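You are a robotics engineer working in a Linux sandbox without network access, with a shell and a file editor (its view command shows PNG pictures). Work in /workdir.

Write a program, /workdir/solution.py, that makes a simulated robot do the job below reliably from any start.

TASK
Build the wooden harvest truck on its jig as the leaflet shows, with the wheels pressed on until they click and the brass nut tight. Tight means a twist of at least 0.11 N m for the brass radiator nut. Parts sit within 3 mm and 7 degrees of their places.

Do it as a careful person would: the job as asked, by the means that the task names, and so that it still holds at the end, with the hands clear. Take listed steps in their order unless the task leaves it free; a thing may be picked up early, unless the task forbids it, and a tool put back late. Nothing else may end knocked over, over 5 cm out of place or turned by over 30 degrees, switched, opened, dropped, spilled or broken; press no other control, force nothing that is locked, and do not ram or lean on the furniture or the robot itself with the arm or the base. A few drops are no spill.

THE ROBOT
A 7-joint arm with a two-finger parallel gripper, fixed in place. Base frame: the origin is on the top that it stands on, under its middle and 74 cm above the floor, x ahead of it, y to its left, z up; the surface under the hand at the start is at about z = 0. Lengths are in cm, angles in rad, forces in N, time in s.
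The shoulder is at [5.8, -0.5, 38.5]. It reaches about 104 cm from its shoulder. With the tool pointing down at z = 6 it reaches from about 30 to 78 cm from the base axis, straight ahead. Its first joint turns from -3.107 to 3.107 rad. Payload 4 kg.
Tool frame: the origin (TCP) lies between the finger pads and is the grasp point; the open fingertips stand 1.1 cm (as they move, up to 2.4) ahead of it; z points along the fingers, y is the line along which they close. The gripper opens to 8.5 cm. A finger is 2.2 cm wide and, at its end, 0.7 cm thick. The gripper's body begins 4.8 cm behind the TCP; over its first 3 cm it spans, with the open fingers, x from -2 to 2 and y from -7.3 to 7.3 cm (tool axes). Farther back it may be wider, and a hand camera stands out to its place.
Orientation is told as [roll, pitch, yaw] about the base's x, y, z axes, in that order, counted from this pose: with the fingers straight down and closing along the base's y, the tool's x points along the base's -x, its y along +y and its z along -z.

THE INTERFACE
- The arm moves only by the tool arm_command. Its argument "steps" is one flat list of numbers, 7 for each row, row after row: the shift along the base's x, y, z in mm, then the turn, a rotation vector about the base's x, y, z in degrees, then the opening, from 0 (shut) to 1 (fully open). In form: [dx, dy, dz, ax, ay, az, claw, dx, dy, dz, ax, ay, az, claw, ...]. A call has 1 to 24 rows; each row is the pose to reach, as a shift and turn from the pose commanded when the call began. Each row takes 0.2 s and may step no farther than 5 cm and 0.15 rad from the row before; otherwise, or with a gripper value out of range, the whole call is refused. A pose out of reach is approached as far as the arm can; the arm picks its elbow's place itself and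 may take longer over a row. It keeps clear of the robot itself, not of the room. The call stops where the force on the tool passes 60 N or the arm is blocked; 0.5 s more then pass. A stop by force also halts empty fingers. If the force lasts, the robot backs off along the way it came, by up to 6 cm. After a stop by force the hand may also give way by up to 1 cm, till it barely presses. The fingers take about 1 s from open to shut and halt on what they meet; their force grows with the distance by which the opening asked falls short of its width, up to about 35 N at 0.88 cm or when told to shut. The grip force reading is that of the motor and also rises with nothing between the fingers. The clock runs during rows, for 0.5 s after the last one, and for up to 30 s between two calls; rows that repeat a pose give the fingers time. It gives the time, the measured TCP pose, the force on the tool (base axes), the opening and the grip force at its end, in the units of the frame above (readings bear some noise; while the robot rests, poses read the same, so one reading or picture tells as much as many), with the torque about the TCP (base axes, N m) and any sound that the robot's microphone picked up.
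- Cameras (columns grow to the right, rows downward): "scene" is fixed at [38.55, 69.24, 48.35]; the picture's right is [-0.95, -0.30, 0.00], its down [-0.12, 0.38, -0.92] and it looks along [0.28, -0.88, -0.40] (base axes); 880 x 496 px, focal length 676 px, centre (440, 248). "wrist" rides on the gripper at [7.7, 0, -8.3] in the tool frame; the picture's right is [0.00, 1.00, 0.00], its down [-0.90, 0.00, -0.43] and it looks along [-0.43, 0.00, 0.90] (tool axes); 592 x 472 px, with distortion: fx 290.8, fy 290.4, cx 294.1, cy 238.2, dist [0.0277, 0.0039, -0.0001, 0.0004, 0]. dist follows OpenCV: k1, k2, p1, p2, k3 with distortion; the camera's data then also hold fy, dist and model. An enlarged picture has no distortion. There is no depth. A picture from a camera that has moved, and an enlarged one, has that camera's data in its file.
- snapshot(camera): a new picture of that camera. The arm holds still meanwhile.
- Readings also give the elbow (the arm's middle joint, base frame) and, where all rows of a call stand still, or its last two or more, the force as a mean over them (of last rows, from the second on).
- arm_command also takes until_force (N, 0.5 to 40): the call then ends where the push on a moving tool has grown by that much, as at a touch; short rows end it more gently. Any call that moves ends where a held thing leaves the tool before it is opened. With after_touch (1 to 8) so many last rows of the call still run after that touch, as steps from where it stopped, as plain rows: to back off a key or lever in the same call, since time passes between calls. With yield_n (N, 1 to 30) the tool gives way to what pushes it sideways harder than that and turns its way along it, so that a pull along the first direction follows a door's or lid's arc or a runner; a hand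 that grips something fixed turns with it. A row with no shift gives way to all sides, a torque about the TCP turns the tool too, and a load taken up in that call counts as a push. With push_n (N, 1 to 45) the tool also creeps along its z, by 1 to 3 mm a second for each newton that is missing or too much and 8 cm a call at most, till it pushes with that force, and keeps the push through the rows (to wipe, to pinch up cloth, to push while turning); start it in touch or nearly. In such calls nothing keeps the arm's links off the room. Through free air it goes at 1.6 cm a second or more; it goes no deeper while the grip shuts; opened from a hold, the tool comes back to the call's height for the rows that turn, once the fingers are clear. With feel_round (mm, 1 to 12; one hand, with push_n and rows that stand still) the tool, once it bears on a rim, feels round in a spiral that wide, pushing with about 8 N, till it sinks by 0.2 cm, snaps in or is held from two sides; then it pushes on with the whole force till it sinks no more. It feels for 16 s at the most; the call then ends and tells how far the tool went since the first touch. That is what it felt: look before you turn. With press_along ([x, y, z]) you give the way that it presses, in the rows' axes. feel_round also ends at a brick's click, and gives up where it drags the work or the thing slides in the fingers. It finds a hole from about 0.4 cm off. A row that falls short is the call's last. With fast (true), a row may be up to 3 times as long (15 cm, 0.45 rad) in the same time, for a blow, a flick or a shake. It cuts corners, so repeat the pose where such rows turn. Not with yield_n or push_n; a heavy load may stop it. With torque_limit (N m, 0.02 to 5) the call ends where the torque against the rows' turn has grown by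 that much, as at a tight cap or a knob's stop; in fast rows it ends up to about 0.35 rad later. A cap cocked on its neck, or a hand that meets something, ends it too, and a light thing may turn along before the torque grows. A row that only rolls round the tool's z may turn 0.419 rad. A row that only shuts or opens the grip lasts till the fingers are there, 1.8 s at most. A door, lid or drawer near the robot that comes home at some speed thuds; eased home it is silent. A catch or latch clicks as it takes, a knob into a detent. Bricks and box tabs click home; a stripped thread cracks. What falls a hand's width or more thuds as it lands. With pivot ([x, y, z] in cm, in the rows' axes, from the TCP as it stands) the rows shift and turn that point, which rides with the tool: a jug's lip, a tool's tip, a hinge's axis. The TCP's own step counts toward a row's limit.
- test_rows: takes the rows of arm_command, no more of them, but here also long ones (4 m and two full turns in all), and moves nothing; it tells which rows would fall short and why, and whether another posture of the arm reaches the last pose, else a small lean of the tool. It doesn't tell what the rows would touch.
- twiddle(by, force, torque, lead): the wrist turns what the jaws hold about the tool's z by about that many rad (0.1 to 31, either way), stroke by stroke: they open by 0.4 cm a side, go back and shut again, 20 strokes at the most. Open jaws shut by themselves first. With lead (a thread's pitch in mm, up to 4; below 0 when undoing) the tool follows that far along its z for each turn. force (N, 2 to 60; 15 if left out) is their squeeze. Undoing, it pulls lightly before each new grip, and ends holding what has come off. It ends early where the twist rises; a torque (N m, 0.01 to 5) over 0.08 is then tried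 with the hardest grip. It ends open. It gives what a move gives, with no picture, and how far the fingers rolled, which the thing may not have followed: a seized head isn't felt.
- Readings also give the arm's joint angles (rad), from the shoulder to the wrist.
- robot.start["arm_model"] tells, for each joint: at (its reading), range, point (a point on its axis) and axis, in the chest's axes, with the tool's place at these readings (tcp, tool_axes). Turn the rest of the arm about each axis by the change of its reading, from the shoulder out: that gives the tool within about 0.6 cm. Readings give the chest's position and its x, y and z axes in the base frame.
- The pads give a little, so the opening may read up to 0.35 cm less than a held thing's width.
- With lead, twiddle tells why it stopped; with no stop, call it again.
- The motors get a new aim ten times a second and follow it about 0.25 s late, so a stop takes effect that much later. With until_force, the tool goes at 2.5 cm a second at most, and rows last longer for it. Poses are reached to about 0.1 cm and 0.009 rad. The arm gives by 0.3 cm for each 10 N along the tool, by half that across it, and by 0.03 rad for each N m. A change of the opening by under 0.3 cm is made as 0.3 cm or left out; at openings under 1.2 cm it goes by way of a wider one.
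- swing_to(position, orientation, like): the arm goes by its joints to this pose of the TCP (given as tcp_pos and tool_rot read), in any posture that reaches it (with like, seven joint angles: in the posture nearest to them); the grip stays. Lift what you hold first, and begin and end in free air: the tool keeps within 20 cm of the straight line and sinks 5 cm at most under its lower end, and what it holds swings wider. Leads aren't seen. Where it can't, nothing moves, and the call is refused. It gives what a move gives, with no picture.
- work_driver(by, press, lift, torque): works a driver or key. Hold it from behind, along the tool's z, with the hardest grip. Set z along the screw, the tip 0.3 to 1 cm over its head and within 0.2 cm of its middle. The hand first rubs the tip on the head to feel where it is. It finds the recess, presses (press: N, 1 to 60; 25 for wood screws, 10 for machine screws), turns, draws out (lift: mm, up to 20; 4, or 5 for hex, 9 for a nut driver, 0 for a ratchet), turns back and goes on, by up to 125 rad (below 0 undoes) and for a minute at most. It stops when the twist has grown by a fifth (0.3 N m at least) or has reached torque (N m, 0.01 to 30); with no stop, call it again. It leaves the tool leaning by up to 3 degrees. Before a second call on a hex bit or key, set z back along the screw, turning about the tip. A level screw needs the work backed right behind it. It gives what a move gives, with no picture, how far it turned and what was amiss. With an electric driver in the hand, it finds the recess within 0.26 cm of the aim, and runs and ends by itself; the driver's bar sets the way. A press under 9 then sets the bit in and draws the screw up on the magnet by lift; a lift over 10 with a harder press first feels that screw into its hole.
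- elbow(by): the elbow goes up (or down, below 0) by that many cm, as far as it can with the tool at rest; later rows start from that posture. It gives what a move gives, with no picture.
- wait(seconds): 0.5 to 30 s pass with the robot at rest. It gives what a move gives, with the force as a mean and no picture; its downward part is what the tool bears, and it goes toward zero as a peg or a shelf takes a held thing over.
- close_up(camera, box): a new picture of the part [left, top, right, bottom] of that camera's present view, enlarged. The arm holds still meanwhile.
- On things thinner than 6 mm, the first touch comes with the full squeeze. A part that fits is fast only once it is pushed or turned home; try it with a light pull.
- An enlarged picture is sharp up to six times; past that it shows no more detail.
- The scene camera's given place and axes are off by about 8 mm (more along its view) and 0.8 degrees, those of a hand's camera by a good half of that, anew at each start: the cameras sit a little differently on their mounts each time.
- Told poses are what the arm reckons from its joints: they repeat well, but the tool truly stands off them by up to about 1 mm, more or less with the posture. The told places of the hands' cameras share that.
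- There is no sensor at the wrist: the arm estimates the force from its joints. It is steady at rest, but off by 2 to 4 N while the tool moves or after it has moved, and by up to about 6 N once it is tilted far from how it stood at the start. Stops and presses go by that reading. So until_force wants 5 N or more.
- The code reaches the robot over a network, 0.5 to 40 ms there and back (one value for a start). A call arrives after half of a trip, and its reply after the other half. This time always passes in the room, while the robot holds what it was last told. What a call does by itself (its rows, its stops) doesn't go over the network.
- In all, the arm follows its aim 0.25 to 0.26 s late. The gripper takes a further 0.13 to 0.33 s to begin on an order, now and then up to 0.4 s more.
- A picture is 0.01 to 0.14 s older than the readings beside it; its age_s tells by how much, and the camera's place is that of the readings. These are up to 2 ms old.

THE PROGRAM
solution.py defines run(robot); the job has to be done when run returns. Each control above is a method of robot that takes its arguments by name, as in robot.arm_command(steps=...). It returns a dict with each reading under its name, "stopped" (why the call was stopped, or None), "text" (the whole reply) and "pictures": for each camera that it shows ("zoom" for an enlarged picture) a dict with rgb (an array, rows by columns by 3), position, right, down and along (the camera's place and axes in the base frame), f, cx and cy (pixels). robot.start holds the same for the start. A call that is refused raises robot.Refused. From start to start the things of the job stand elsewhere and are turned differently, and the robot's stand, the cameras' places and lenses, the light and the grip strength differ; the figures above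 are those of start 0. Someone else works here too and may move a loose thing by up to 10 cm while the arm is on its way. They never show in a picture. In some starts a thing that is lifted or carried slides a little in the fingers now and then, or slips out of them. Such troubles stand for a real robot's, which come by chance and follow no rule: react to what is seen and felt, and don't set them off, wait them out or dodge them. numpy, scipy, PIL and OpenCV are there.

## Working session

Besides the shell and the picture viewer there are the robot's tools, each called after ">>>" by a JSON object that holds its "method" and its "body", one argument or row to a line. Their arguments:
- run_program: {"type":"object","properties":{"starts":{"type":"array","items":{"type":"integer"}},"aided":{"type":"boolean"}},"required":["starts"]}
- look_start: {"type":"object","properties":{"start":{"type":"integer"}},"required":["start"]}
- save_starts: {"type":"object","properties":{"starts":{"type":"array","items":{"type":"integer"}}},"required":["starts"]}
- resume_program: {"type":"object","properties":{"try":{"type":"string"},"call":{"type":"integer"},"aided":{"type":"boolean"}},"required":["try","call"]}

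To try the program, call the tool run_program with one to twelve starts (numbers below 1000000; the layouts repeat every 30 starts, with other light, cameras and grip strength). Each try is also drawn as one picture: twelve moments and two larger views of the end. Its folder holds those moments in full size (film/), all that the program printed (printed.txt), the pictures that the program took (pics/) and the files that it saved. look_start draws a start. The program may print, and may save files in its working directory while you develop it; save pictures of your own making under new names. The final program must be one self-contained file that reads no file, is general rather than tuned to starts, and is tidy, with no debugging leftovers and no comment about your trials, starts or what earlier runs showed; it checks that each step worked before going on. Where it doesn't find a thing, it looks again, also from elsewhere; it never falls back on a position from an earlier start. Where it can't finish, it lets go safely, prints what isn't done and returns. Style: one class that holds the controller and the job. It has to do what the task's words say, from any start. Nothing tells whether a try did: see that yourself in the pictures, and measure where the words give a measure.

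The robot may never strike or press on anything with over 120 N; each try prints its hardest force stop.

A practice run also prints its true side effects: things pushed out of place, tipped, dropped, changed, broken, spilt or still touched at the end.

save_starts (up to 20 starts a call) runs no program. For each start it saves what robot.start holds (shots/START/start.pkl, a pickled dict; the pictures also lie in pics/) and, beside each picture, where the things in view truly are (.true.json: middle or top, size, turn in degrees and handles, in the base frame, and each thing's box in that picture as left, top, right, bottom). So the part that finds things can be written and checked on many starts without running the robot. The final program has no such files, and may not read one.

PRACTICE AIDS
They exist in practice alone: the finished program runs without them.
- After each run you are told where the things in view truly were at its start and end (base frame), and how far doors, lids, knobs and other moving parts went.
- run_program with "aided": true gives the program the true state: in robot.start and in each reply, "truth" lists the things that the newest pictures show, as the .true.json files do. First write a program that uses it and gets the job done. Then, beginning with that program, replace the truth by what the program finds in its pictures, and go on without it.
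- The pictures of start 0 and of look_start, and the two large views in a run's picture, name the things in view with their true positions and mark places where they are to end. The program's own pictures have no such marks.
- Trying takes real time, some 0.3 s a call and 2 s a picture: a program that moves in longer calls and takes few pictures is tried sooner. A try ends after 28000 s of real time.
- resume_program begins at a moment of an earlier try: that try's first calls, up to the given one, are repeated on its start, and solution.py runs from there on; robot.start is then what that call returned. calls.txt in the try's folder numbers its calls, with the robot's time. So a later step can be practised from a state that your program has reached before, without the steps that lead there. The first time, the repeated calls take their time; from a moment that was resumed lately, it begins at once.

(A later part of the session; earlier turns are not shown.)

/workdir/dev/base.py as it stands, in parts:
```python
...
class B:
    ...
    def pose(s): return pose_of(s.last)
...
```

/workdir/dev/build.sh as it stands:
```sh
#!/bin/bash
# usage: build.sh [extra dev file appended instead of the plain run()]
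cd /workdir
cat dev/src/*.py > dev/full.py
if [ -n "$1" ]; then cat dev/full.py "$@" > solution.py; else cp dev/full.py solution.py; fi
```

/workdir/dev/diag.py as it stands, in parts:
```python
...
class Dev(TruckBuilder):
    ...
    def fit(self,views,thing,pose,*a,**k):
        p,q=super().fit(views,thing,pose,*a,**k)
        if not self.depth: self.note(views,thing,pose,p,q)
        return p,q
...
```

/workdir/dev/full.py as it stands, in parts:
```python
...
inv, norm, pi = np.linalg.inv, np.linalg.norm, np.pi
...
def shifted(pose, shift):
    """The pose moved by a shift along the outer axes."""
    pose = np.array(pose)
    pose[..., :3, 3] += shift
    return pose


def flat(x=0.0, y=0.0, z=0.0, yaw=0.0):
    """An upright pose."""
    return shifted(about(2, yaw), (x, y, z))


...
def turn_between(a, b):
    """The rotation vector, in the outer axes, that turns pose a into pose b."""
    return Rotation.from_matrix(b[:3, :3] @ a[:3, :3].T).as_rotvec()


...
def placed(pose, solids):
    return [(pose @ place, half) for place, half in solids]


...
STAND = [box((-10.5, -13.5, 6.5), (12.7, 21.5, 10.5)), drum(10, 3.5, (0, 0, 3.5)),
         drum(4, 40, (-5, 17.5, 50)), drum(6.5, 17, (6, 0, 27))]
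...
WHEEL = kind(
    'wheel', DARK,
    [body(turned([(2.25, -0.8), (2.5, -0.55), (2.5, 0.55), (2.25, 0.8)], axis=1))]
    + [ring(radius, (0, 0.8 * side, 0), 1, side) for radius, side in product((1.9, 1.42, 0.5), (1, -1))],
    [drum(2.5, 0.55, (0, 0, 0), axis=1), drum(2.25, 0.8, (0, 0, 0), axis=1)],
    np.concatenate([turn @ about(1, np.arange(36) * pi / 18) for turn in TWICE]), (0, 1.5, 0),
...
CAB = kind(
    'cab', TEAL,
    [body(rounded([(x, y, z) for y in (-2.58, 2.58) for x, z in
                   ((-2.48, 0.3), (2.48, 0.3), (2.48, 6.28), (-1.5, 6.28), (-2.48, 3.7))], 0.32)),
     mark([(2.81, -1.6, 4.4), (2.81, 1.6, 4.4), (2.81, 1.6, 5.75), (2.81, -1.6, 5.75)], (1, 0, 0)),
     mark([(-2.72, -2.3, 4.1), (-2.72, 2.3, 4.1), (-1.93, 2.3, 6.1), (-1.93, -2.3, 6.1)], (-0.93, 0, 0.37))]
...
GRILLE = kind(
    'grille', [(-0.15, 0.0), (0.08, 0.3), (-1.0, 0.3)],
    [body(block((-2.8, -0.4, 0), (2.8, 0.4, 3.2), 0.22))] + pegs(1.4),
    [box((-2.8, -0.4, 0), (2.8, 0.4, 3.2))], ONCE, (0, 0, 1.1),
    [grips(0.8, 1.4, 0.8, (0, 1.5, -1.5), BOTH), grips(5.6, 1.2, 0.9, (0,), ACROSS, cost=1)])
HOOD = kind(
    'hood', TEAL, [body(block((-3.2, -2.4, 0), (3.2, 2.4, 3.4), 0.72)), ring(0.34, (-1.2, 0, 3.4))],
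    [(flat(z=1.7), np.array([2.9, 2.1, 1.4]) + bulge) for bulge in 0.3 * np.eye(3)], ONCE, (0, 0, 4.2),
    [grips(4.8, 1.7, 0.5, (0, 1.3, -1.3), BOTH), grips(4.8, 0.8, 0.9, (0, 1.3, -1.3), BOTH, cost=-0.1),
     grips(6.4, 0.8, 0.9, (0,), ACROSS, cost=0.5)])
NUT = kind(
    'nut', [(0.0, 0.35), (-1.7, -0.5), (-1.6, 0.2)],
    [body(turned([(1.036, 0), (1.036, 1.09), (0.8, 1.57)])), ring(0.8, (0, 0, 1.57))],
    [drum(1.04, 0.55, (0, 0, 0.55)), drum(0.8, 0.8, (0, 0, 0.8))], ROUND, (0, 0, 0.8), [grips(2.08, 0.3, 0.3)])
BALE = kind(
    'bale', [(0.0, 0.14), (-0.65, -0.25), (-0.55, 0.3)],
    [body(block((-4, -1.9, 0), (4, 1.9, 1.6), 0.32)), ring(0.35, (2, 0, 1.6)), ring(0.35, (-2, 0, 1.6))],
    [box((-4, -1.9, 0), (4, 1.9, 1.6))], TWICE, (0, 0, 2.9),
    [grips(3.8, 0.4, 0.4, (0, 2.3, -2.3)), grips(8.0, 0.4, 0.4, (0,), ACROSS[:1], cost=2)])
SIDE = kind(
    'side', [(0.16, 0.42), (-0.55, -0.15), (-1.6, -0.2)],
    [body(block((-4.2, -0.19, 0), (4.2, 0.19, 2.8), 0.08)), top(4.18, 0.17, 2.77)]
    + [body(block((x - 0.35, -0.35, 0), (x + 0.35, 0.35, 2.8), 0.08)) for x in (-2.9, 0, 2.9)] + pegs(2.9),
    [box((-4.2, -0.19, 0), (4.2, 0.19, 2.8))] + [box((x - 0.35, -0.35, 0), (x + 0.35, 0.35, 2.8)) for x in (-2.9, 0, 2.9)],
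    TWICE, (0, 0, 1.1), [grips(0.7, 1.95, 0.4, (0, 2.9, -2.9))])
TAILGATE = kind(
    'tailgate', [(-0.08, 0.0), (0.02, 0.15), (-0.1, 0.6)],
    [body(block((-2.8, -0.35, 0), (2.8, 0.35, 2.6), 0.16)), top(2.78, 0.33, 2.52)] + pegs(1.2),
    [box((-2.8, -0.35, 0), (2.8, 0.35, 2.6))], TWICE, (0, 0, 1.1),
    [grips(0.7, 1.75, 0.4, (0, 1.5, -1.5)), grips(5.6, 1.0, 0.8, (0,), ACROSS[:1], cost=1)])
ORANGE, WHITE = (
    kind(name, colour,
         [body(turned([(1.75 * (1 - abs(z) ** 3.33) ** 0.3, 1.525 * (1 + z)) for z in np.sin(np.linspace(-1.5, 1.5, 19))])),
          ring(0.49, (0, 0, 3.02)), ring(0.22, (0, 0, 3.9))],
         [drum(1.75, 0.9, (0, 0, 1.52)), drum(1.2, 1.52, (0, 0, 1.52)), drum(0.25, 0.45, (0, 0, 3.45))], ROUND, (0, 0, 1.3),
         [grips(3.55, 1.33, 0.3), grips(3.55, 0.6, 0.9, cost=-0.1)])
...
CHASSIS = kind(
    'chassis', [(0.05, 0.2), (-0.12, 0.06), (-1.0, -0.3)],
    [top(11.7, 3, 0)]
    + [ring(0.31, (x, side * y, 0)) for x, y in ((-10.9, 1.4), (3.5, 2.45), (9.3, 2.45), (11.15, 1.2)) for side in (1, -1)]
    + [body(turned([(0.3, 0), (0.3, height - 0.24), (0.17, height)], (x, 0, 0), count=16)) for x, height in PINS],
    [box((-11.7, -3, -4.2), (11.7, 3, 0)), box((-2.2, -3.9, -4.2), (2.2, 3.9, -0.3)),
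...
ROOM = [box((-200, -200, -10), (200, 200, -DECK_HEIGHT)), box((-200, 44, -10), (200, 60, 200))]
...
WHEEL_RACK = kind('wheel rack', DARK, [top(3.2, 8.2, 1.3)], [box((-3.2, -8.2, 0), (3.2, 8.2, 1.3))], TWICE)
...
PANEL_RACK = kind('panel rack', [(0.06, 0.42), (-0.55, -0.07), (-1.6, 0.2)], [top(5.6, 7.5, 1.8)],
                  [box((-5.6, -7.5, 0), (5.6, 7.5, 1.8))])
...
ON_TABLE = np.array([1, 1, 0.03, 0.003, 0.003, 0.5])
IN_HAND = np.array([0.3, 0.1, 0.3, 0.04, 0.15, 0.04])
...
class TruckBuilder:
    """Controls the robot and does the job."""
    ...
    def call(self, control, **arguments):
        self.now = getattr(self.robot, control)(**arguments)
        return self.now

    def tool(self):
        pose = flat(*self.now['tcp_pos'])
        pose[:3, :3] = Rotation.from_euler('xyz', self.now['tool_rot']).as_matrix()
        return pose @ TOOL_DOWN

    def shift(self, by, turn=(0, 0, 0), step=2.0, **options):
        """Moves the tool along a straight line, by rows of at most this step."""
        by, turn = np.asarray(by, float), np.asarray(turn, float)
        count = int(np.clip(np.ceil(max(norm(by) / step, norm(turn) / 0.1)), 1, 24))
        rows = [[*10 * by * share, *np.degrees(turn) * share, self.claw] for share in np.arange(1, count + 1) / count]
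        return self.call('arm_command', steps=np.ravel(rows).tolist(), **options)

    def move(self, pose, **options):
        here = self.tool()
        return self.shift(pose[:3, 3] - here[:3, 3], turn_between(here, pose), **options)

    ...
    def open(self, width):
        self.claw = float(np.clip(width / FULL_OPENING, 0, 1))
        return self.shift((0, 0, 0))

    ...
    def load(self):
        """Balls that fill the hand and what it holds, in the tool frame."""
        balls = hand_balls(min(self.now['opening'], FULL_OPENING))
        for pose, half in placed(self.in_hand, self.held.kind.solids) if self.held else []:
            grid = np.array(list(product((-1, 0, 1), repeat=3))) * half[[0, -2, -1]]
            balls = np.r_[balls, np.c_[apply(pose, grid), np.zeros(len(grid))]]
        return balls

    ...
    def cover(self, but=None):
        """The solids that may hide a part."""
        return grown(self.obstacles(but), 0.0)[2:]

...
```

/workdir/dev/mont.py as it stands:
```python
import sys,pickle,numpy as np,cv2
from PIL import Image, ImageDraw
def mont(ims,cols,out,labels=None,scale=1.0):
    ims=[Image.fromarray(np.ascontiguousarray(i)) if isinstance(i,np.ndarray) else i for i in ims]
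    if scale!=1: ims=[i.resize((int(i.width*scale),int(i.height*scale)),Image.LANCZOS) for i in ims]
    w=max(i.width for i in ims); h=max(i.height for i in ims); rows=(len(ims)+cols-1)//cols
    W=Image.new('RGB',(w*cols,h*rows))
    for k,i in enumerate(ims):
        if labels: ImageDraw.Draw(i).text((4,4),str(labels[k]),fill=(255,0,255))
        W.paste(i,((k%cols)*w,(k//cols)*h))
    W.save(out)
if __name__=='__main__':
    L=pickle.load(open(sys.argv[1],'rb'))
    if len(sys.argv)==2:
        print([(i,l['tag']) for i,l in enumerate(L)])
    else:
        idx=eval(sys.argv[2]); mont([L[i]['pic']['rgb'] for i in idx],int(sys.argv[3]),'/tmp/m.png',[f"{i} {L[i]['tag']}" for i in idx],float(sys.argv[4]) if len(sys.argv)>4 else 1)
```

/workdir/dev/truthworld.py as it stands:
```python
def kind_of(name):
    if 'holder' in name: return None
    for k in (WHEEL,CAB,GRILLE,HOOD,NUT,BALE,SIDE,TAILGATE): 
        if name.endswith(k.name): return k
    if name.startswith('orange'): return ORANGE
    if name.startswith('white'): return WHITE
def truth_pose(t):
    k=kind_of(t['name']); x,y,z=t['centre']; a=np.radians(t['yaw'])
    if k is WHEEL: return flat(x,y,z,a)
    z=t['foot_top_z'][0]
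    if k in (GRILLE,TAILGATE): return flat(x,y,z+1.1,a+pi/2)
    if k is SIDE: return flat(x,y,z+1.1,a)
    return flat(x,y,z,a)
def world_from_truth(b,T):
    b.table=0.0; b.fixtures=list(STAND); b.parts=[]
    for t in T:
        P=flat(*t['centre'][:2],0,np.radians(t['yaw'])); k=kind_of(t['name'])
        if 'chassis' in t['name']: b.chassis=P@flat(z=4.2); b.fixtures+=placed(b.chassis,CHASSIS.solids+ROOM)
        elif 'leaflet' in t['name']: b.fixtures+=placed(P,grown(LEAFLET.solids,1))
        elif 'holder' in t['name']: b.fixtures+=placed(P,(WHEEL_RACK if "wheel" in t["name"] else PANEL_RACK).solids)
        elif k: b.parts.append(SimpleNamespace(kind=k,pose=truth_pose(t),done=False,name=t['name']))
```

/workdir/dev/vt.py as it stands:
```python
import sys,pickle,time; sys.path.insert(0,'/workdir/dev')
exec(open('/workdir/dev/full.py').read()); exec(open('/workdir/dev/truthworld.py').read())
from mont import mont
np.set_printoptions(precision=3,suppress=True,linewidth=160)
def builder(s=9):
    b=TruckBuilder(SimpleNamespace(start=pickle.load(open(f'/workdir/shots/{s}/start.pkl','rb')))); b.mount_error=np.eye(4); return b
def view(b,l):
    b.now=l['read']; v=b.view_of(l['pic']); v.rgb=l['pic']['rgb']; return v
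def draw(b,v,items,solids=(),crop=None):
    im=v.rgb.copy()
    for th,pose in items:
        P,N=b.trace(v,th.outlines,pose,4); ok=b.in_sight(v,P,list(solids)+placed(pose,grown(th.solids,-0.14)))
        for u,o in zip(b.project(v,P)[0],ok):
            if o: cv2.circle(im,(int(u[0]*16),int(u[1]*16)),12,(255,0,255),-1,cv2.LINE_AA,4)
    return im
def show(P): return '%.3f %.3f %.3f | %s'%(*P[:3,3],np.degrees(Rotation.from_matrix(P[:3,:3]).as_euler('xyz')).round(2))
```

```bash
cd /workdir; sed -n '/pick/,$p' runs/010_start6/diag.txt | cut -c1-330
```

```text
[48 71] pick wheel cost 1.2 w 5.0 tilt 8/13
[52 80]   fit 21 wheel [ 0.16 -0.07  0.01] [ 0.1 -0.   0.4] q 1.00
[57 84]   fit 22 wheel [0.05 0.02 0.03] [0. 0. 0.] q 1.00
[66 93]   fit 23 wheel [-0.06 -0.07  0.02] [-0.7  0.1 -0.1] q 1.00
[66 93] insert wheel cost 1.2 w 5.0 tilt 8/13
[70 98]   fit 24 wheel [-0.    0.    0.01] [-0.4  0.1  0.1] q 1.00
[71 98]   fit 25 chassis [ 0.02 -0.09 -0.04] [-0.   0.1 -0. ] q 0.99
[76 101]   fit 26 wheel [ 0.    0.   -0.12] [-0.  -0.3 -0.2] q 1.00
[77 101]   fit 27 chassis [ 0.06 -0.11 -0.03] [-0.1  0.1  0. ] q 1.00
[81 104] press_wheel  home [37.84 11.31  4.87]
[82 108]     arm_command [37.68 11.44  4.85] F [-0.2 -0.3  1. ] op 4.96 
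[83 109]     arm_command [37.8  11.42  4.85] F [-1.6 -0.3  1.4] op 4.96 
[84 110]     arm_command [37.79 11.42  4.85] F [-1.6 -0.4  1.3] op 4.96 
[85 110]     arm_command [37.81 11.31  4.85] F [-1.7  0.4  0.5] op 4.96 
[86 111]     arm_command [37.82 11.3   4.85] F [-1.9  0.4  1.1] op 4.96 heard: snap
[89 114] pick wheel cost 0.7 w 5.0 tilt 10/0
[93 127]   fit 28 wheel [-0.04  0.13  0.02] [ 0.  -0.1  0.2] q 1.00
[98 131]   fit 29 wheel [-0.03 -0.01  0.04] [ 0.  -0.   0.1] q 1.00
[107 140]   fit 30 wheel [ 0.   -0.03  0.02] [ 0.3  0.1 -0.1] q 1.00
[107 140] insert wheel cost 0.7 w 5.0 tilt 10/0
[110 151]   fit 31 wheel [-0.    0.01  0.  ] [ 0.2 -0.1  0. ] q 1.00
[111 151]   fit 32 chassis [ 0.03 -0.07  0.02] [0.  0.1 0.2] q 0.96
[116 154]   fit 33 wheel [0. 0. 0.] [0.1 0.1 0.1] q 1.00
[117 154]   fit 34 chassis [ 0.04 -0.09  0.  ] [-0.   0.1  0.2] q 1.00
[121 157] press_wheel  home [47.56 21.39  4.95]
[122 161]     arm_command [47.41 21.55  4.93] F [ 0.  -0.5  0.9] op 4.96 
[123 162]     arm_command [47.47 21.55  4.93] F [-0.3 -0.6  0.7] op 4.96 
[124 163]     arm_command [47.49 21.52  4.91] F [-0.3 -0.6  0.4] op 4.96 
[125 163]     arm_command [47.52 21.47  4.91] F [-1.4  0.7  0.9] op 4.96 
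[126 164]     arm_command [47.55 21.42  4.94] F [-1.3  1.2  1.1] op 4.96 heard: snap
[129 168] pick wheel cost 1.0 w 5.0 tilt 10/0
[133 180]   fit 35 wheel [-0.05  0.13  0.03] [ 0.  -0.2  0.2] q 1.00
[138 184]   fit 36 wheel [-0.01  0.01  0.04] [ 0. -0.  0.] q 1.00
[147 193]   fit 37 wheel [-0.02  0.02  0.02] [0.4 0.1 0.1] q 1.00
[147 193] insert wheel cost 1.0 w 5.0 tilt 10/0
[150 196]   fit 38 wheel [-0.  0.  0.] [0.5 0.  0.1] q 1.00
[151 196]   fit 39 chassis [ 0.06 -0.01 -0.02] [ 0. -0. -0.] q 0.98
[156 199]   fit 40 wheel [-0. -0.  0.] [ 0.4 -0.  -0. ] q 1.00
[157 199]   fit 41 chassis [ 0.07 -0.03  0.01] [-0. -0. -0.] q 0.96
[161 202] press_wheel  home [43.87  5.    4.87]
[162 206]     arm_command [44.02  4.79  4.91] F [ 2.1 -2.6 -1.2] op 4.92 
[163 207]     arm_command [44.02  4.81  4.9 ] F [ 2.2 -2.4 -1. ] op 4.92 
[164 208]     arm_command [43.88  4.85  4.9 ] F [ 1.3 -2.5 -0.6] op 4.92 
[165 208]     arm_command [43.93  4.94  4.91] F [ 1.  -2.7  0. ] op 4.92 
[166 209]     arm_command [43.86  4.96  4.87] F [ 1.3 -2.6 -0.3] op 4.92 
[167 210]     arm_command [43.85  4.96  4.88] F [ 1.3 -2.7 -0.2] op 4.92 
[168 210]     arm_command [43.8   5.01  4.88] F [ 1.7 -3.2  0.2] op 4.92 heard: snap
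[171 214] pick wheel cost 1.2 w 5.0 tilt 13/8
[176 219]   fit 42 wheel [-0.08  0.16  0.  ] [-0.  -0.2  0.3] q 1.00
[181 223]   fit 43 wheel [-0.01  0.01  0.04] [-0.  -0.1  0. ] q 1.00
[190 232]   fit 44 wheel [-0.02  0.08  0.03] [0.2 0.1 0.2] q 1.00
[190 232] insert wheel cost 1.2 w 5.0 tilt 13/8
[193 236]   fit 45 wheel [-0.  0.  0.] [ 0.2 -0.  -0. ] q 1.00
[194 236]   fit 46 chassis [0.06 0.07 0.04] [-0.  -0.  -0.1] q 0.91
[199 240]   fit 47 wheel [-0.  0.  0.] [0.4 0.  0.1] q 1.00
[200 240]   fit 48 chassis [0.07 0.03 0.03] [-0.1 -0.  -0.1] q 0.97
[204 243] press_wheel  home [53.97 14.99  4.95]
[205 247]     arm_command [54.14 14.85  4.91] F [ 2.3 -3.1 -0.9] op 4.92 
[206 248]     arm_command [54.14 14.85  4.91] F [ 2.3 -3.1 -0.8] op 4.92 
[207 248]     arm_command [54.05 14.87  4.92] F [ 3.7 -1.9  0.2] op 4.92 
[208 249]     arm_command [54.09 14.97  4.92] F [ 2.7 -2.4  1.6] op 4.92 
[209 250]     arm_command [53.99 14.95  4.92] F [ 2.1 -2.3  0.8] op 4.92 
[210 250]     arm_command [53.96 15.01  4.95] F [ 1.7 -3.6  0.5] op 4.92 heard: snap
[213 254] pick cab cost 3.3 w 5.8 tilt 40/40
[218 264]   fit 49 cab [0.17 0.12 0.03] [-0.  -0.2  0.1] q 0.86
[223 268]   fit 50 cab [ 0.01 -0.01  0.09] [-0.2 -0.  -0.1] q 1.00
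[232 278]   fit 51 cab [ 0.02 -0.01 -0.  ] [0.1 0.3 0.3] q 1.00
[232 278] insert cab cost 3.3 w 5.8 tilt 40/40
[235 282]   fit 52 cab [-0.    0.   -0.05] [ 0.1 -0.6  0. ] q 0.91
[236 282]   fit 53 chassis [ 0.16  0.02 -0.04] [-0.1  0.   0.2] q 1.00
[241 286]   fit 54 cab [-0. -0.  0.] [-0.1  0.1  0.1] q 1.00
[242 286]   fit 55 chassis [ 0.18  0.05 -0.02] [-0.1 -0.1  0.1] q 0.97
[246 289] push_home  home [45.63 13.23  9.94]
[247 293]     arm_command [45.61 13.26  9.99] F [0.4 0.  4.2] op 5.79 
[250 296] pick grille cost 0.2 w 0.8 tilt 0/0
[254 301]   fit 56 grille [ 0.11  0.1  -0.02] [0.  0.  0.1] q 1.00
[259 305]   fit 57 grille [ 0.06 -0.01 -0.02] [-0.1 -0.  -0. ] q 1.00
[268 314]   fit 58 grille [-0.02 -0.06 -0.07] [-0.3  1.1 -0.2] q 1.00
[268 314] insert grille cost 0.2 w 0.8 tilt 0/0
[271 321]   fit 59 grille [-0.    0.02  0.03] [ 0.  -1.1 -0.1] q 0.99
[272 321]   fit 60 chassis [-0.05 -0.01  0.01] [-0.1  0.   0. ] q 0.91
[277 325]   fit 61 grille [ 0.01 -0.   -0.04] [0.  0.8 0.1] q 1.00
[278 325]   fit 62 chassis [-0.02 -0.03  0.04] [-0.1  0.   0.1] q 0.92
[282 328] push_home  home [38.14  5.53  8.1 ]
[283 332]     arm_command [38.12  5.55  8.12] F [ 2.1 -0.9  2.2] op 0.8 stopped in row 17: the force on the tool changed by as much as was asked; the commanded pose now lies on the row's line, as far along as the tool got
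[286 335] pick hood cost 1.1 w 4.8 tilt 8/8
[290 341]   fit 63 hood [ 0.04 -0.04  0.09] [-0.2  0.  -1.2] q 1.00
[295 344]   fit 64 hood [0.01 0.03 0.02] [-0.  0.  0.] q 1.00
[304 354]   fit 65 hood [-0.05 -0.07  0.04] [-0.2 -0.4 -0.6] q 1.00
[304 354] insert hood cost 1.1 w 4.8 tilt 8/8
[307 362]   fit 66 hood [0.01 0.01 0.  ] [-0.2  0.2  0. ] q 1.00
[308 362]   fit 67 chassis [-0.09  0.05  0.06] [-0.  -0.1  0.1] q 0.91
[313 366]   fit 68 hood [ 0.01 -0.01 -0.02] [ 0.1 -0.1  0.1] q 0.97
[314 366]   fit 69 chassis [-0.08  0.04  0.05] [-0.  -0.1  0. ] q 0.91
[318 368] push_home  home [40.55  8.18  8.43]
[319 374]     arm_command [40.55  8.16 10.59] F [ 0.2 -2.  -1.4] op 4.81 
[320 379]     arm_command [40.56  8.19  8.38] F [-1.3 -1.1  0.7] op 4.81 stopped in row 24: the force on the tool changed by as much as was asked; the commanded pose now lies on the row's line, as far along as the tool got
[323 383] pick nut cost 0.0 w 2.1 tilt 0/0
[328 388]   fit 70 nut [ 0.08 -0.12  0.  ] [0.  0.  1.9] q 1.00
[333 392]   fit 71 nut [-0.02 -0.01 -0.  ] [-0.   0.   3.7] q 1.00
[342 401]   fit 72 nut [ 0.03  0.03 -0.01] [-0.2  0.1  0.1] q 1.00
[342 401] insert nut cost 0.0 w 2.1 tilt 0/0
[345 414]   fit 73 nut [ 0.01 -0.01 -0.01] [ 0.1 -0.2  0.1] q 1.00
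[346 414]   fit 74 chassis [-0.04  0.06 -0.  ] [-0.2 -0.   0. ] q 0.91
[351 418]   fit 75 nut [ 0.   -0.   -0.02] [ 0.1 -0.5  0.1] q 1.00
[352 418]   fit 76 chassis [-0.04  0.05  0.  ] [-0.1  0.  -0. ] q 0.94
[356 420] screw_nut  home [39.84  7.52 10.36]
[357 424]     arm_command [39.83  7.47 11.05] F [ 1.  -1.   1.6] op 2.03 stopped in row 14: the force on the tool changed by as much as was asked; the commanded pose now lies on the row's line, as far along as the tool got
[358 489]     twiddle [39.94  7.56 10.78] F [ 1.9 -0.9  1.7] op 3.19 time: 489.0 / tcp_pos: [39.94, 7.56, 10.78] / tool_rot: [0.016, 0.003, 0.621] / wrist_force: [1.9, -0.9, 1.7] / mean force: [1.8, -0.89, 1.76] / torque: [0.18, 0.25, -0.05] / opening: 3.19 / grip_force: 0.1 / joint angles: [0.702, 0.757, 0.703, 2.201, -1.007, 0
[361 492] pick bale cost 1.0 w 3.8 tilt 0/0
[366 505]   fit 77 bale [-0.02  0.05  0.06] [0.  0.1 0. ] q 1.00
[371 509]   fit 78 bale [0.01 0.   0.02] [ 0. -0.  0.] q 1.00
[380 518]   fit 79 bale [-0.03 -0.07  0.02] [-0.  -0.4 -0.5] q 0.99
[380 518] insert bale cost 1.0 w 3.8 tilt 0/0
[383 531]   fit 80 bale [ 0.02  0.   -0.02] [0.  0.2 0.1] q 1.00
[384 531]   fit 81 chassis [-0.04 -0.    0.08] [-0.  -0.1 -0.4] q 0.87
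[389 534]   fit 82 bale [-0.    0.    0.01] [ 0.1  0.1 -0. ] q 0.98
[390 534]   fit 83 chassis [-0.04  0.01  0.1 ] [ 0.1 -0.2 -0.2] q 0.88
[394 537] push_home  home [48.62 16.16  7.05]
[395 542]     arm_command [48.62 16.19  7.92] F [ 0.1 -1.   0.5] op 3.8 
[396 545]     arm_command [48.65 16.19  7.01] F [ 0.8 -1.9  3.7] op 3.8 
[399 549] pick side cost 0.1 w 0.7 tilt 0/0
[403 562]   fit 84 side [ 0.12  0.08 -0.  ] [-0.  -0.  -0.1] q 0.89
[408 565]   fit 85 side [ 0.01 -0.    0.  ] [-0.  0.  0.] q 0.91
[417 574]   fit 86 side [ 0.   -0.05 -0.03] [-2.3 -0.   0.2] q 0.91
[417 574] insert side cost 0.1 w 0.7 tilt 0/0
[419 576]   fit 87 side [ 0.04  0.01 -0.05] [ 0.7  0.1 -0.1] q 0.94
[420 576]   fit 88 chassis [0.01 0.04 0.05] [-0.1 -0.  -0.1] q 0.92
[425 580]   fit 89 side [-0.03  0.    0.03] [-0.6 -0.3  0.1] q 0.94
[426 580]   fit 90 chassis [0.09 0.01 0.08] [-0.1 -0.   0. ] q 0.93
[430 583] push_home  home [48.67 19.58  8.69]
[431 587]     arm_command [48.7  19.53  8.71] F [ 0.7 -1.9  2.3] op 0.72 stopped in row 18: the force on the tool changed by as much as was asked; the commanded pose now lies on the row's line, as far along as the tool got
[434 591] pick side cost 0.1 w 0.7 tilt 0/0
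[438 595]   fit 91 side [0.11 0.09 0.  ] [-0.  -0.  -0.1] q 0.88
[443 599]   fit 92 side [ 0. -0.  0.] [-0.1  0.  -0. ] q 0.92
[452 608]   fit 93 side [ 0.03  0.   -0.01] [-1.  -0.1  0.1] q 0.91
[452 608] insert side cost 0.1 w 0.7 tilt 0/0
[454 610]   fit 94 side [-0.01 -0.02  0.01] [1.1 0.1 0.2] q 0.93
[455 610]   fit 95 chassis [0.05 0.04 0.04] [-0.1 -0.  -0. ] q 0.86
[460 613]   fit 96 side [ 0.04  0.02 -0.05] [-1.1  0.3 -0.2] q 0.95
[461 613]   fit 97 chassis [0.08 0.04 0.08] [-0.1 -0.  -0.1] q 0.92
[465 616] push_home  home [52.08 16.16  8.66]
[466 620]     arm_command [52.14 16.22  8.71] F [ 1.9 -2.   1.1] op 0.68 stopped in row 17: the force on the tool changed by as much as was asked; the commanded pose now lies on the row's line, as far along as the tool got
[469 623] pick tailgate cost 0.2 w 0.7 tilt 0/0
[473 628]   fit 98 tailgate [ 0.09  0.06 -0.02] [ 0. -0. -0.] q 1.00
[478 632]   fit 99 tailgate [0.01 0.03 0.  ] [-0.  -0.   0.4] q 1.00
[487 641]   fit 100 tailgate [ 0.11  0.02 -0.15] [-0.3  1.1  0.2] q 0.91
[487 641] insert tailgate cost 0.2 w 0.7 tilt 0/0
[489 647]   fit 101 tailgate [0.01 0.02 0.02] [-0.  -0.6 -0.2] q 0.90
[490 647]   fit 102 chassis [ 0.05 -0.03  0.06] [-0.1  0.1  0. ] q 0.91
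[495 650]   fit 103 tailgate [ 0.02 -0.   -0.02] [-0.   0.4 -0. ] q 0.91
[496 650]   fit 104 chassis [ 0.08 -0.03  0.11] [-0.1  0.  -0.1] q 0.92
[500 654] push_home  home [53.71 21.29  8.37]
[501 657]     arm_command [53.75 21.25  8.48] F [-0.4 -2.3  5.3] op 0.68 
[502 658]     arm_command [53.75 21.24  8.44] F [-2.2 -2.7  9.8] op 0.68 
[503 660]     arm_command [53.74 21.24  8.45] F [ 0.4 -1.6  2.3] op 0.68 stopped in row 3: the force on the tool changed by as much as was asked; the commanded pose now lies on the row's line, as far along as the tool got
[506 664] pick orange pumpkin cost 0.2 w 3.5 tilt 0/0
[510 669]   fit 105 orange pumpkin [ 0.14 -0.1   0.01] [ 0. -0.  3.] q 0.86
[515 672]   fit 106 orange pumpkin [ 0.02 -0.03  0.01] [-0.  -0.1 -1.2] q 0.85
[524 682]   fit 107 orange pumpkin [-0.04  0.02  0.09] [-0.1 -0.5 -0.1] q 0.93
[524 682] insert orange pumpkin cost 0.2 w 3.5 tilt 0/0
[526 688]   fit 108 orange pumpkin [-0.   -0.01  0.  ] [ 0.  -0.  -0.4] q 0.97
[527 688]   fit 109 chassis [0.06 0.06 0.01] [-0.1 -0.   0.1] q 0.85
[532 691]   fit 110 orange pumpkin [ 0.   -0.   -0.02] [ 0.2 -0.2 -0. ] q 0.98
[533 691]   fit 111 chassis [0.09 0.04 0.01] [-0.  -0.   0.1] q 0.87
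[537 694] push_home  home [48.96 16.54  9.73]
[538 698]     arm_command [48.98 16.57  9.79] F [-0.8 -1.3  5.4] op 3.51 
[539 700]     arm_command [48.99 16.57  9.79] F [-2.3 -2.   9.9] op 3.51 
[540 701]     arm_command [49.   16.57  9.79] F [-3.5 -2.5 14.1] op 3.51 
[541 702]     arm_command [48.99 16.58  9.79] F [ 1.1 -2.1  2.4] op 3.51 stopped in row 3: the force on the tool changed by as much as was asked; the commanded pose now lies on the row's line, as far along as the tool got
[544 706] pick white pumpkin cost 2.3 w 3.5 tilt 24/24
[548 712]   fit 112 white pumpkin [0.11 0.03 0.03] [-1.5 -0.   3.5] q 0.82
[552 718] SETBACK in pick the arm does not reach its pose
[552 718] END real 652 s chassis 45.77 13.35 4.32|0.2 0.2 44.9
```

```bash
cd /workdir; sed -n '/pick/,$p' runs/010_start3/diag.txt | cut -c1-330; sed -n '/pick/,$p' runs/010_start9/diag.txt | cut -c1-330
```

```text
[43 63] pick wheel cost 0.1 w 5.0 tilt 0/0
[47 83]   fit 20 wheel [ 0.   -0.03 -0.02] [-0.   0.1 -0.5] q 1.00
[51 86] SETBACK in pick the arm does not reach its pose
[51 86] END real 61 s chassis 46.03 29.06 4.17|0.0 -0.0 -135.0
[37 48] pick wheel cost 1.7 w 5.0 tilt 8/22
[41 64]   fit 18 wheel [ 0.07 -0.19  0.01] [-0.   0.1 -0. ] q 1.00
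[46 67]   fit 19 wheel [ 0.01 -0.04  0.01] [-0.   0.1 -0. ] q 1.00
[55 77]   fit 20 wheel [-0.02  0.02  0.03] [-0.1 -0.  -0.2] q 1.00
[55 77] insert wheel cost 1.7 w 5.0 tilt 8/22
[58 83]   fit 21 wheel [-0. -0.  0.] [-0.4  0.1  0. ] q 1.00
[59 83]   fit 22 chassis [ 0.04 -0.02 -0.02] [-0.1  0.1  0.1] q 1.00
[64 86]   fit 23 wheel [-0.   -0.01 -0.19] [-0.4  0.4 -1.2] q 0.82
[65 86]   fit 24 chassis [ 0.07  0.01 -0.01] [-0.1  0.1  0. ] q 0.99
[69 90] press_wheel  home [44.45 11.    4.64]
[70 93]     arm_command [44.08 11.46  4.52] F [ 0.1 -0.2 -1.6] op 4.92 stopped in row 16: the force on the tool changed by as much as was asked; the commanded pose now lies on the row's line, as far along as the tool got
[70 93] SETBACK in press_wheel the wheel does not click
[70 93] SETBACK in insert the wheel does not click
[70 93] END real 73 s chassis 52.98 13.35 4.22|0.1 0.1 45.1
```

```bash
cd /workdir; python3 - <<'E'
import pickle,numpy as np
L=pickle.load(open('runs/010_start6/log.pkl','rb'))
print(L[-1]['read']['text'])
L=pickle.load(open('runs/010_start3/log.pkl','rb'))
print(L[-1]['read']['text'])
E
grep twiddle runs/010_start6/diag.txt | cut -c300-; cat > dev/exp1.py <<'E'

np.set_printoptions(precision=3,suppress=True,linewidth=170)
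def run(robot):
    b=TruckBuilder(robot); b.claw=6.6/8.5
    g=b.tool()@flat(z=4.5)
    for i in range(5):
        r=b.move(g); h=b.tool(); print(h[:3,3]-g[:3,3],turn_between(g,h),np.array(r['joint angles']),[l for l in r['text'].split('\n')[11:] if 'chest' not in l])
E
dev/build.sh dev/exp1.py
```

```text
time: 712.1
tcp_pos: [80.85, 34.01, 10.4]
tool_rot: [0.002, 0.415, -2.784]
wrist_force: [0.0, -2.8, 0.4]
mean force: [0.07, -2.9, 0.39]
torque: [0.34, -0.18, 0.18]
opening: 5.17
grip_force: 0.0
joint angles: [0.447, 1.292, 0.037, 0.649, 0.002, 0.789, -0.087]
elbow: [42.71, 17.01, 50.12]
chest position: [-0.02, 0.01, 38.5]
chest axes: [[1.0, 0.0, 0.0], [0.0, 1.0, 0.0], [0.0, 0.0, 1.0]]
time: 82.6
tcp_pos: [60.01, 42.86, 11.43]
tool_rot: [0.0, -0.002, -0.325]
wrist_force: [1.0, -0.4, 0.3]
mean force: [1.01, -0.37, 0.32]
torque: [0.05, 0.21, -0.13]
opening: 6.64
grip_force: 0.1
joint angles: [0.661, 1.215, -0.03, 0.709, 0.031, 1.218, 2.135]
elbow: [37.51, 23.79, 53.19]
chest position: [0.01, -0.01, 38.49]
chest axes: [[1.0, 0.0, 0.0], [0.0, 1.0, 0.0], [0.0, 0.0, 1.0]]
 0.757, 0.703, 2.201, -1.007, 0.567, -1.737] / elbow: [28.71, 18.31, 68.79] / chest position: [-0.02, 0.01, 38.5] / chest axes: [[1.0, 0.0, 0.0], [0.0, 1.0, 0.0], [0.0, 0.0, 1.0]] / fingers rolled: 17.977 / strokes: 6
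```

>>> {"method": "resume_program", "body": {
  "try": "010_start3",
  "call": 47,
  "aided": true
}}

```text
start 3: the program ran to its end; ended at 87 s after 5 calls; force stops 0; side effects: none; picture: runs/011_start3/film.png
truly, at the start (base frame, cm): teal truck hood middle [52.5, 58.8, 1.7], turned 30.0 degrees; teal truck cab middle [74.4, 47.0, 3.3], turned -123.0 degrees; slatted truck side middle [36.8, 4.1, 2.7], turned -107.0 degrees; slatted truck side middle [40.4, 3.0, 2.7], turned -107.0 degrees; cream truck tailgate middle [33.2, 5.2, 2.6], turned -17.0 degrees; silver truck grille middle [29.5, 6.3, 2.9], turned -17.0 degrees; little hay bale middle [38.6, 34.7, 0.8], turned 142.0 degrees; orange wooden pumpkin middle [22.4, 22.5, 2.0], turned 75.0 degrees; white wooden pumpkin middle [18.0, -2.5, 2.0], turned -5.0 degrees; wooden truck wheel middle [52.0, 45.4, 3.3], turned -108.0 degrees; wooden truck wheel middle [55.8, 44.2, 3.3], turned -108.0 degrees; wooden truck wheel middle [59.6, 43.0, 3.3], turned -108.0 degrees; wooden truck wheel middle [63.5, 41.8, 3.3], turned -108.0 degrees; brass radiator nut middle [31.2, 26.2, 0.9], turned 113.0 degrees; wooden truck chassis middle [46.0, 29.1, 5.6], turned -135.0 degrees; rail holder middle [35.0, 4.7, 0.9], turned -107.0 degrees
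truly, at the end (base frame, cm): teal truck hood middle [52.5, 58.8, 1.7], turned 30.0 degrees; teal truck cab middle [74.4, 47.0, 3.3], turned -123.0 degrees; silver truck grille middle [29.5, 6.3, 2.9], turned -17.0 degrees; little hay bale middle [38.6, 34.7, 0.8], turned 142.0 degrees; orange wooden pumpkin middle [22.4, 22.5, 2.0], turned 75.0 degrees; white wooden pumpkin middle [18.0, -2.5, 2.0], turned -5.0 degrees; wooden truck wheel middle [52.0, 45.4, 3.3], turned -108.0 degrees; wooden truck wheel middle [55.8, 44.2, 3.3], turned -108.0 degrees; wooden truck wheel middle [59.6, 43.0, 3.3], turned -108.0 degrees; wooden truck wheel middle [63.5, 41.8, 3.3], turned -108.0 degrees; brass radiator nut middle [31.2, 26.2, 0.9], turned 113.0 degrees; wheel holder middle [57.8, 43.7, 0.7], turned -108.0 degrees; wooden truck chassis middle [46.0, 29.1, 5.6], turned -135.0 degrees; truck leaflet middle [74.3, 16.5, 13.3], turned -150.0 degrees
[ 0.031 -0.007 -0.   ] [-0.002  0.001 -0.   ] [ 0.667  1.276 -0.01   0.714  0.014  1.152  2.142] []
[ 0.021  0.003 -0.02 ] [0. 0. 0.] [ 0.667  1.276 -0.012  0.714  0.014  1.15   2.142] []
[ 0.021  0.003 -0.02 ] [0. 0. 0.] [ 0.667  1.276 -0.012  0.714  0.014  1.15   2.142] []
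[ 0.021  0.003 -0.01 ] [0. 0. 0.] [ 0.667  1.276 -0.012  0.714  0.014  1.15   2.142] []
[-0.059  0.083  0.07 ] [0. 0. 0.] [ 0.667  1.274 -0.012  0.717  0.014  1.148  2.14 ] []
```

```bash
cd /workdir; cat > dev/exp1.py <<'E'

np.set_printoptions(precision=3,suppress=True,linewidth=170)
def run(robot):
    b=TruckBuilder(robot); b.claw=6.6/8.5
    c=b.tool()[:3,3].copy(); q0=np.array(b.now['joint angles'])
    def go(d,**k):
        nonlocal c
        r=b.shift(d,**k); c=c+d; print(np.array(d),(b.tool()[:3,3]-c).round(2),((np.array(r['joint angles'])-q0)*1000).round().astype(int))
    for i in range(12): go(np.array([0.03,0,0]))
    for i in range(4): go(np.array([-0.03,0,0]))
    rng=np.random.default_rng(0)
    print('long')
    for i in range(8): go(rng.normal(size=3)*.6)
    print('slow')
    for i in range(6): go(np.array([0,0,.6 if i%2==0 else -.6]),step=.1)
    print('fast')
    for i in range(6): go(np.array([0,0,.6 if i%2==0 else -.6]))
    print('wiggle')
    for i in range(8):
        d=rng.normal(size=3)*.05; rows=[[*(d*10+[5,5,5]),0,0,0,b.claw],[*(d*10),0,0,0,b.claw]]
        r=b.call('arm_command',steps=np.ravel(rows).tolist()); c=c+d; print(d,(b.tool()[:3,3]-c).round(2))
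E
dev/build.sh dev/exp1.py
```

```text
(no output)
```

>>> {"method": "resume_program", "body": {
  "try": "010_start3",
  "call": 47
}}

```text
start 3: the program ran to its end; ended at 123 s after 44 calls; force stops 0; side effects: none; picture: runs/012_start3/film.png
truly, at the start (base frame, cm): teal truck hood middle [52.5, 58.8, 1.7], turned 30.0 degrees; teal truck cab middle [74.4, 47.0, 3.3], turned -123.0 degrees; slatted truck side middle [36.8, 4.1, 2.7], turned -107.0 degrees; slatted truck side middle [40.4, 3.0, 2.7], turned -107.0 degrees; cream truck tailgate middle [33.2, 5.2, 2.6], turned -17.0 degrees; silver truck grille middle [29.5, 6.3, 2.9], turned -17.0 degrees; little hay bale middle [38.6, 34.7, 0.8], turned 142.0 degrees; orange wooden pumpkin middle [22.4, 22.5, 2.0], turned 75.0 degrees; white wooden pumpkin middle [18.0, -2.5, 2.0], turned -5.0 degrees; wooden truck wheel middle [52.0, 45.4, 3.3], turned -108.0 degrees; wooden truck wheel middle [55.8, 44.2, 3.3], turned -108.0 degrees; wooden truck wheel middle [59.6, 43.0, 3.3], turned -108.0 degrees; wooden truck wheel middle [63.5, 41.8, 3.3], turned -108.0 degrees; brass radiator nut middle [31.2, 26.2, 0.9], turned 113.0 degrees; wooden truck chassis middle [46.0, 29.1, 5.6], turned -135.0 degrees; rail holder middle [35.0, 4.7, 0.9], turned -107.0 degrees
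truly, at the end (base frame, cm): teal truck hood middle [52.5, 58.8, 1.7], turned 30.0 degrees; teal truck cab middle [74.4, 47.0, 3.3], turned -123.0 degrees; cream truck tailgate middle [33.2, 5.2, 2.6], turned -17.0 degrees; little hay bale middle [38.6, 34.7, 0.8], turned 142.0 degrees; orange wooden pumpkin middle [22.4, 22.5, 2.0], turned 75.0 degrees; white wooden pumpkin middle [18.0, -2.5, 2.0], turned -5.0 degrees; wooden truck wheel middle [52.0, 45.4, 3.3], turned -108.0 degrees; wooden truck wheel middle [55.8, 44.2, 3.3], turned -108.0 degrees; wooden truck wheel middle [59.6, 43.0, 3.3], turned -108.0 degrees; wooden truck wheel middle [63.5, 41.8, 3.3], turned -108.0 degrees; brass radiator nut middle [31.2, 26.2, 0.9], turned 113.0 degrees; wheel holder middle [57.8, 43.7, 0.7], turned -108.0 degrees; wooden truck chassis middle [46.0, 29.1, 5.6], turned -135.0 degrees; truck leaflet middle [74.3, 16.5, 13.3], turned -150.0 degrees
03 0.   0.  ] [-0.03  0.    0.01] [ -1   3   0 -11   0   5   1]
[0.03 0.   0.  ] [ 0.06 -0.04  0.  ] [ -3   5   0 -13   0   7   1]
[0.03 0.   0.  ] [ 0.01 -0.02 -0.01] [ -3   5   0 -13   0   7   1]
[0.03 0.   0.  ] [-0.01  0.04 -0.02] [ -1   8   0 -21   0  12   1]
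[0.03 0.   0.  ] [-0.02  0.04 -0.01] [ -1   8   0 -21   0  12   1]
[0.03 0.   0.  ] [ 0.06 -0.03  0.  ] [ -3   8   0 -23   0  14   3]
[0.03 0.   0.  ] [ 0.02 -0.02 -0.01] [ -3   8   0 -23   0  12   3]
[0.03 0.   0.  ] [-0.01 -0.01  0.  ] [ -3   8   0 -23   0  12   3]
[-0.03  0.    0.  ] [ 0.02 -0.02  0.  ] [ -3   8   0 -23   0  12   3]
[-0.03  0.    0.  ] [ 0.05 -0.02  0.  ] [ -3   8   0 -23   0  12   3]
[-0.03  0.    0.  ] [ 0.08 -0.02  0.  ] [ -3   8   0 -23   0  12   3]
[-0.03  0.    0.  ] [0.02 0.07 0.01] [ -1   8   0 -20   0  12   1]
long
[ 0.075 -0.079  0.384] [-0.01 -0.04 -0.02] [ -5   1  -1 -20   0  18   3]
[ 0.063 -0.321  0.217] [0.03 0.   0.06] [-8 -7 -1 -9  2 14  7]
[ 0.782  0.568 -0.422] [-0.    0.06  0.01] [ -7  36  -1 -95   2  58   8]
[-0.759 -0.374  0.025] [ 0.03  0.03 -0.04] [ -7   5  -3 -20   4  14   5]
[-1.395 -0.131 -0.748] [0.   0.01 0.01] [ 11 -26  23  78 -21 -52   3]
[-0.439 -0.327 -0.19 ] [ 0.01 -0.04  0.04] [ 11 -42  21 117 -19 -78   1]
[ 0.247  0.626 -0.077] [ 0.01 -0.02  0.02] [ 16 -21  21  73 -19 -52  -4]
[ 0.82  -0.399  0.211] [ 0.01  0.07 -0.05] [  4  -9  20  41 -19 -31   8]
slow
[0.  0.  0.6] [-0.    0.05  0.04] [  4 -19  18  41 -17 -22   8]
[ 0.   0.  -0.6] [0.02 0.02 0.01] [  4 -11  18  41 -17 -33   7]
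[0.  0.  0.6] [-0.01  0.04 -0.02] [  4 -18  18  41 -15 -24   7]
[ 0.   0.  -0.6] [ 0.01  0.04 -0.06] [  4  -9  16  41 -15 -33   7]
[0.  0.  0.6] [0.01 0.05 0.05] [  2 -19  16  41 -15 -22   7]
[ 0.   0.  -0.6] [0.01 0.07 0.01] [  2 -11  14  41 -14 -31   7]
fast
[0.  0.  0.6] [ 0.04 -0.03  0.01] [  0 -19  14  40 -14 -22   7]
[ 0.   0.  -0.6] [-0.02  0.01 -0.01] [  2 -11  13  45 -12 -33   5]
[0.  0.  0.6] [0.02 0.05 0.03] [  2 -18  13  38 -12 -21   5]
[ 0.   0.  -0.6] [-0.01  0.01 -0.01] [  0 -11  11  45 -10 -35   5]
[0.  0.  0.6] [0.01 0.06 0.04] [  2 -18  11  40 -10 -22   5]
[ 0.   0.  -0.6] [ 0.01 -0.    0.04] [  0 -12  11  45  -8 -35   5]
wiggle
[ 0.045  0.005 -0.037] [0.   0.03 0.12]
[-0.046 -0.023  0.011] [0.08 0.01 0.06]
[-0.05  -0.01  -0.008] [ 0.02 -0.03  0.02]
[0.027 0.011 0.018] [-0.02 -0.04  0.03]
[-0.033 -0.006  0.039] [ 0.01 -0.02  0.1 ]
[ 0.075 -0.063  0.076] [ 0.06 -0.    0.13]
[0.067 0.039 0.013] [0.   0.04 0.11]
[-0.016  0.073  0.098] [0.05 0.03 0.09]
```

```bash
cd /workdir; dev/build.sh dev/diag.py; cat > dev/qual_test.py <<'E'
src=open('/workdir/dev/vt.py').read()
import sys
exec(src)
K={k.name:k for k in (WHEEL,CAB,GRILLE,HOOD,NUT,BALE,SIDE,TAILGATE,ORANGE,WHITE,WHEEL_RACK,PANEL_RACK)}
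def restore(b,l):
    b.chassis=l['chassis']; b.mount_error=l['mount']; b.fixtures=placed(b.chassis,ROOM+CHASSIS.solids)+STAND
    b.parts=[SimpleNamespace(kind=K[n],pose=p,place=pl) for n,p,pl in l['state']]
if __name__=='__main__':
  res={}
  rng=np.random.default_rng(0)
  for f in sys.argv[1:]:
    L=pickle.load(open(f+'/log.pkl','rb')); b=builder(6)
    for l in L:
        if not l['tag'].startswith(('pick','insert')): continue
        restore(b,l); v=view(b,l)
        for n,p0,p,q in l['fits']:
            if n=='chassis': continue
            k=K[n]; me=min([x for x in b.parts if x.kind is k and x.place is None],key=lambda x:norm(x.pose[:3,3]-p[:3,3]))
            S=b.cover(me) if not l['held'] else [s for s in b.cover(me)]
            lee=IN_HAND if l['held'] else ON_TABLE; ax=b.tool() if l['held'] else np.eye(4)
            good=b.fit([v],k,p,lee,.25,ax,S)[1]; bad=[]
            for i in range(6):
                a=rng.uniform(0,6.28); g=shifted(p,[2.2*np.cos(a),2.2*np.sin(a),0]); p2,q2=b.fit([v],k,g,lee,.25,ax,S)
                if norm(p2[:3,3]-p[:3,3])>.5: bad.append(q2)
            res.setdefault((n,bool(l['held'])),[]).append((good,max(bad,default=0),np.mean(bad)))
  for k,r in res.items():
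    r=np.array(r); print('%-28s good min %.2f med %.2f | bad max %.2f mean %.2f'%(k,r[:,0].min(),np.median(r[:,0]),r[:,1].max(),r[:,2].mean()))
E
python3 dev/qual_test.py runs/010_start6 runs/010_start9 runs/009_start31; python3 dev/mont.py runs/010_start6/log.pkl "[26,27,54,55,61,62,68,69,75,76,82,83,89,90,103,104,106,110,111,112]" 4 0.6
```

```text
('wheel', False)             good min 0.99 med 1.00 | bad max 0.87 mean 0.54
('wheel', True)              good min 0.84 med 1.00 | bad max 0.93 mean 0.58
('cab', False)               good min 0.86 med 0.93 | bad max 0.73 mean 0.49
('cab', True)                good min 0.99 med 1.00 | bad max 0.76 mean 0.65
('grille', False)            good min 1.00 med 1.00 | bad max 0.74 mean 0.44
('grille', True)             good min 0.99 med 1.00 | bad max 0.87 mean 0.50
('hood', False)              good min 1.00 med 1.00 | bad max 0.50 mean 0.31
('hood', True)               good min 0.97 med 1.00 | bad max 0.73 mean 0.50
('nut', False)               good min 0.99 med 1.00 | bad max 0.30 mean 0.16
('nut', True)                good min 1.00 med 1.00 | bad max 0.87 mean 0.38
('bale', False)              good min 1.00 med 1.00 | bad max 0.69 mean 0.44
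('bale', True)               good min 0.98 med 0.99 | bad max 0.80 mean 0.60
('side', False)              good min 0.88 med 0.90 | bad max 0.54 mean 0.21
('side', True)               good min 0.91 med 0.92 | bad max 0.92 mean 0.55
('tailgate', False)          good min 1.00 med 1.00 | bad max 0.72 mean 0.16
('tailgate', True)           good min 0.90 med 0.91 | bad max 0.82 mean 0.40
('orange pumpkin', False)    good min 0.84 med 0.86 | bad max 0.54 mean 0.31
('orange pumpkin', True)     good min 0.93 med 0.97 | bad max 0.98 mean 0.71
('white pumpkin', False)     good min 0.81 med 0.81 | bad max 0.12 mean 0.08
```

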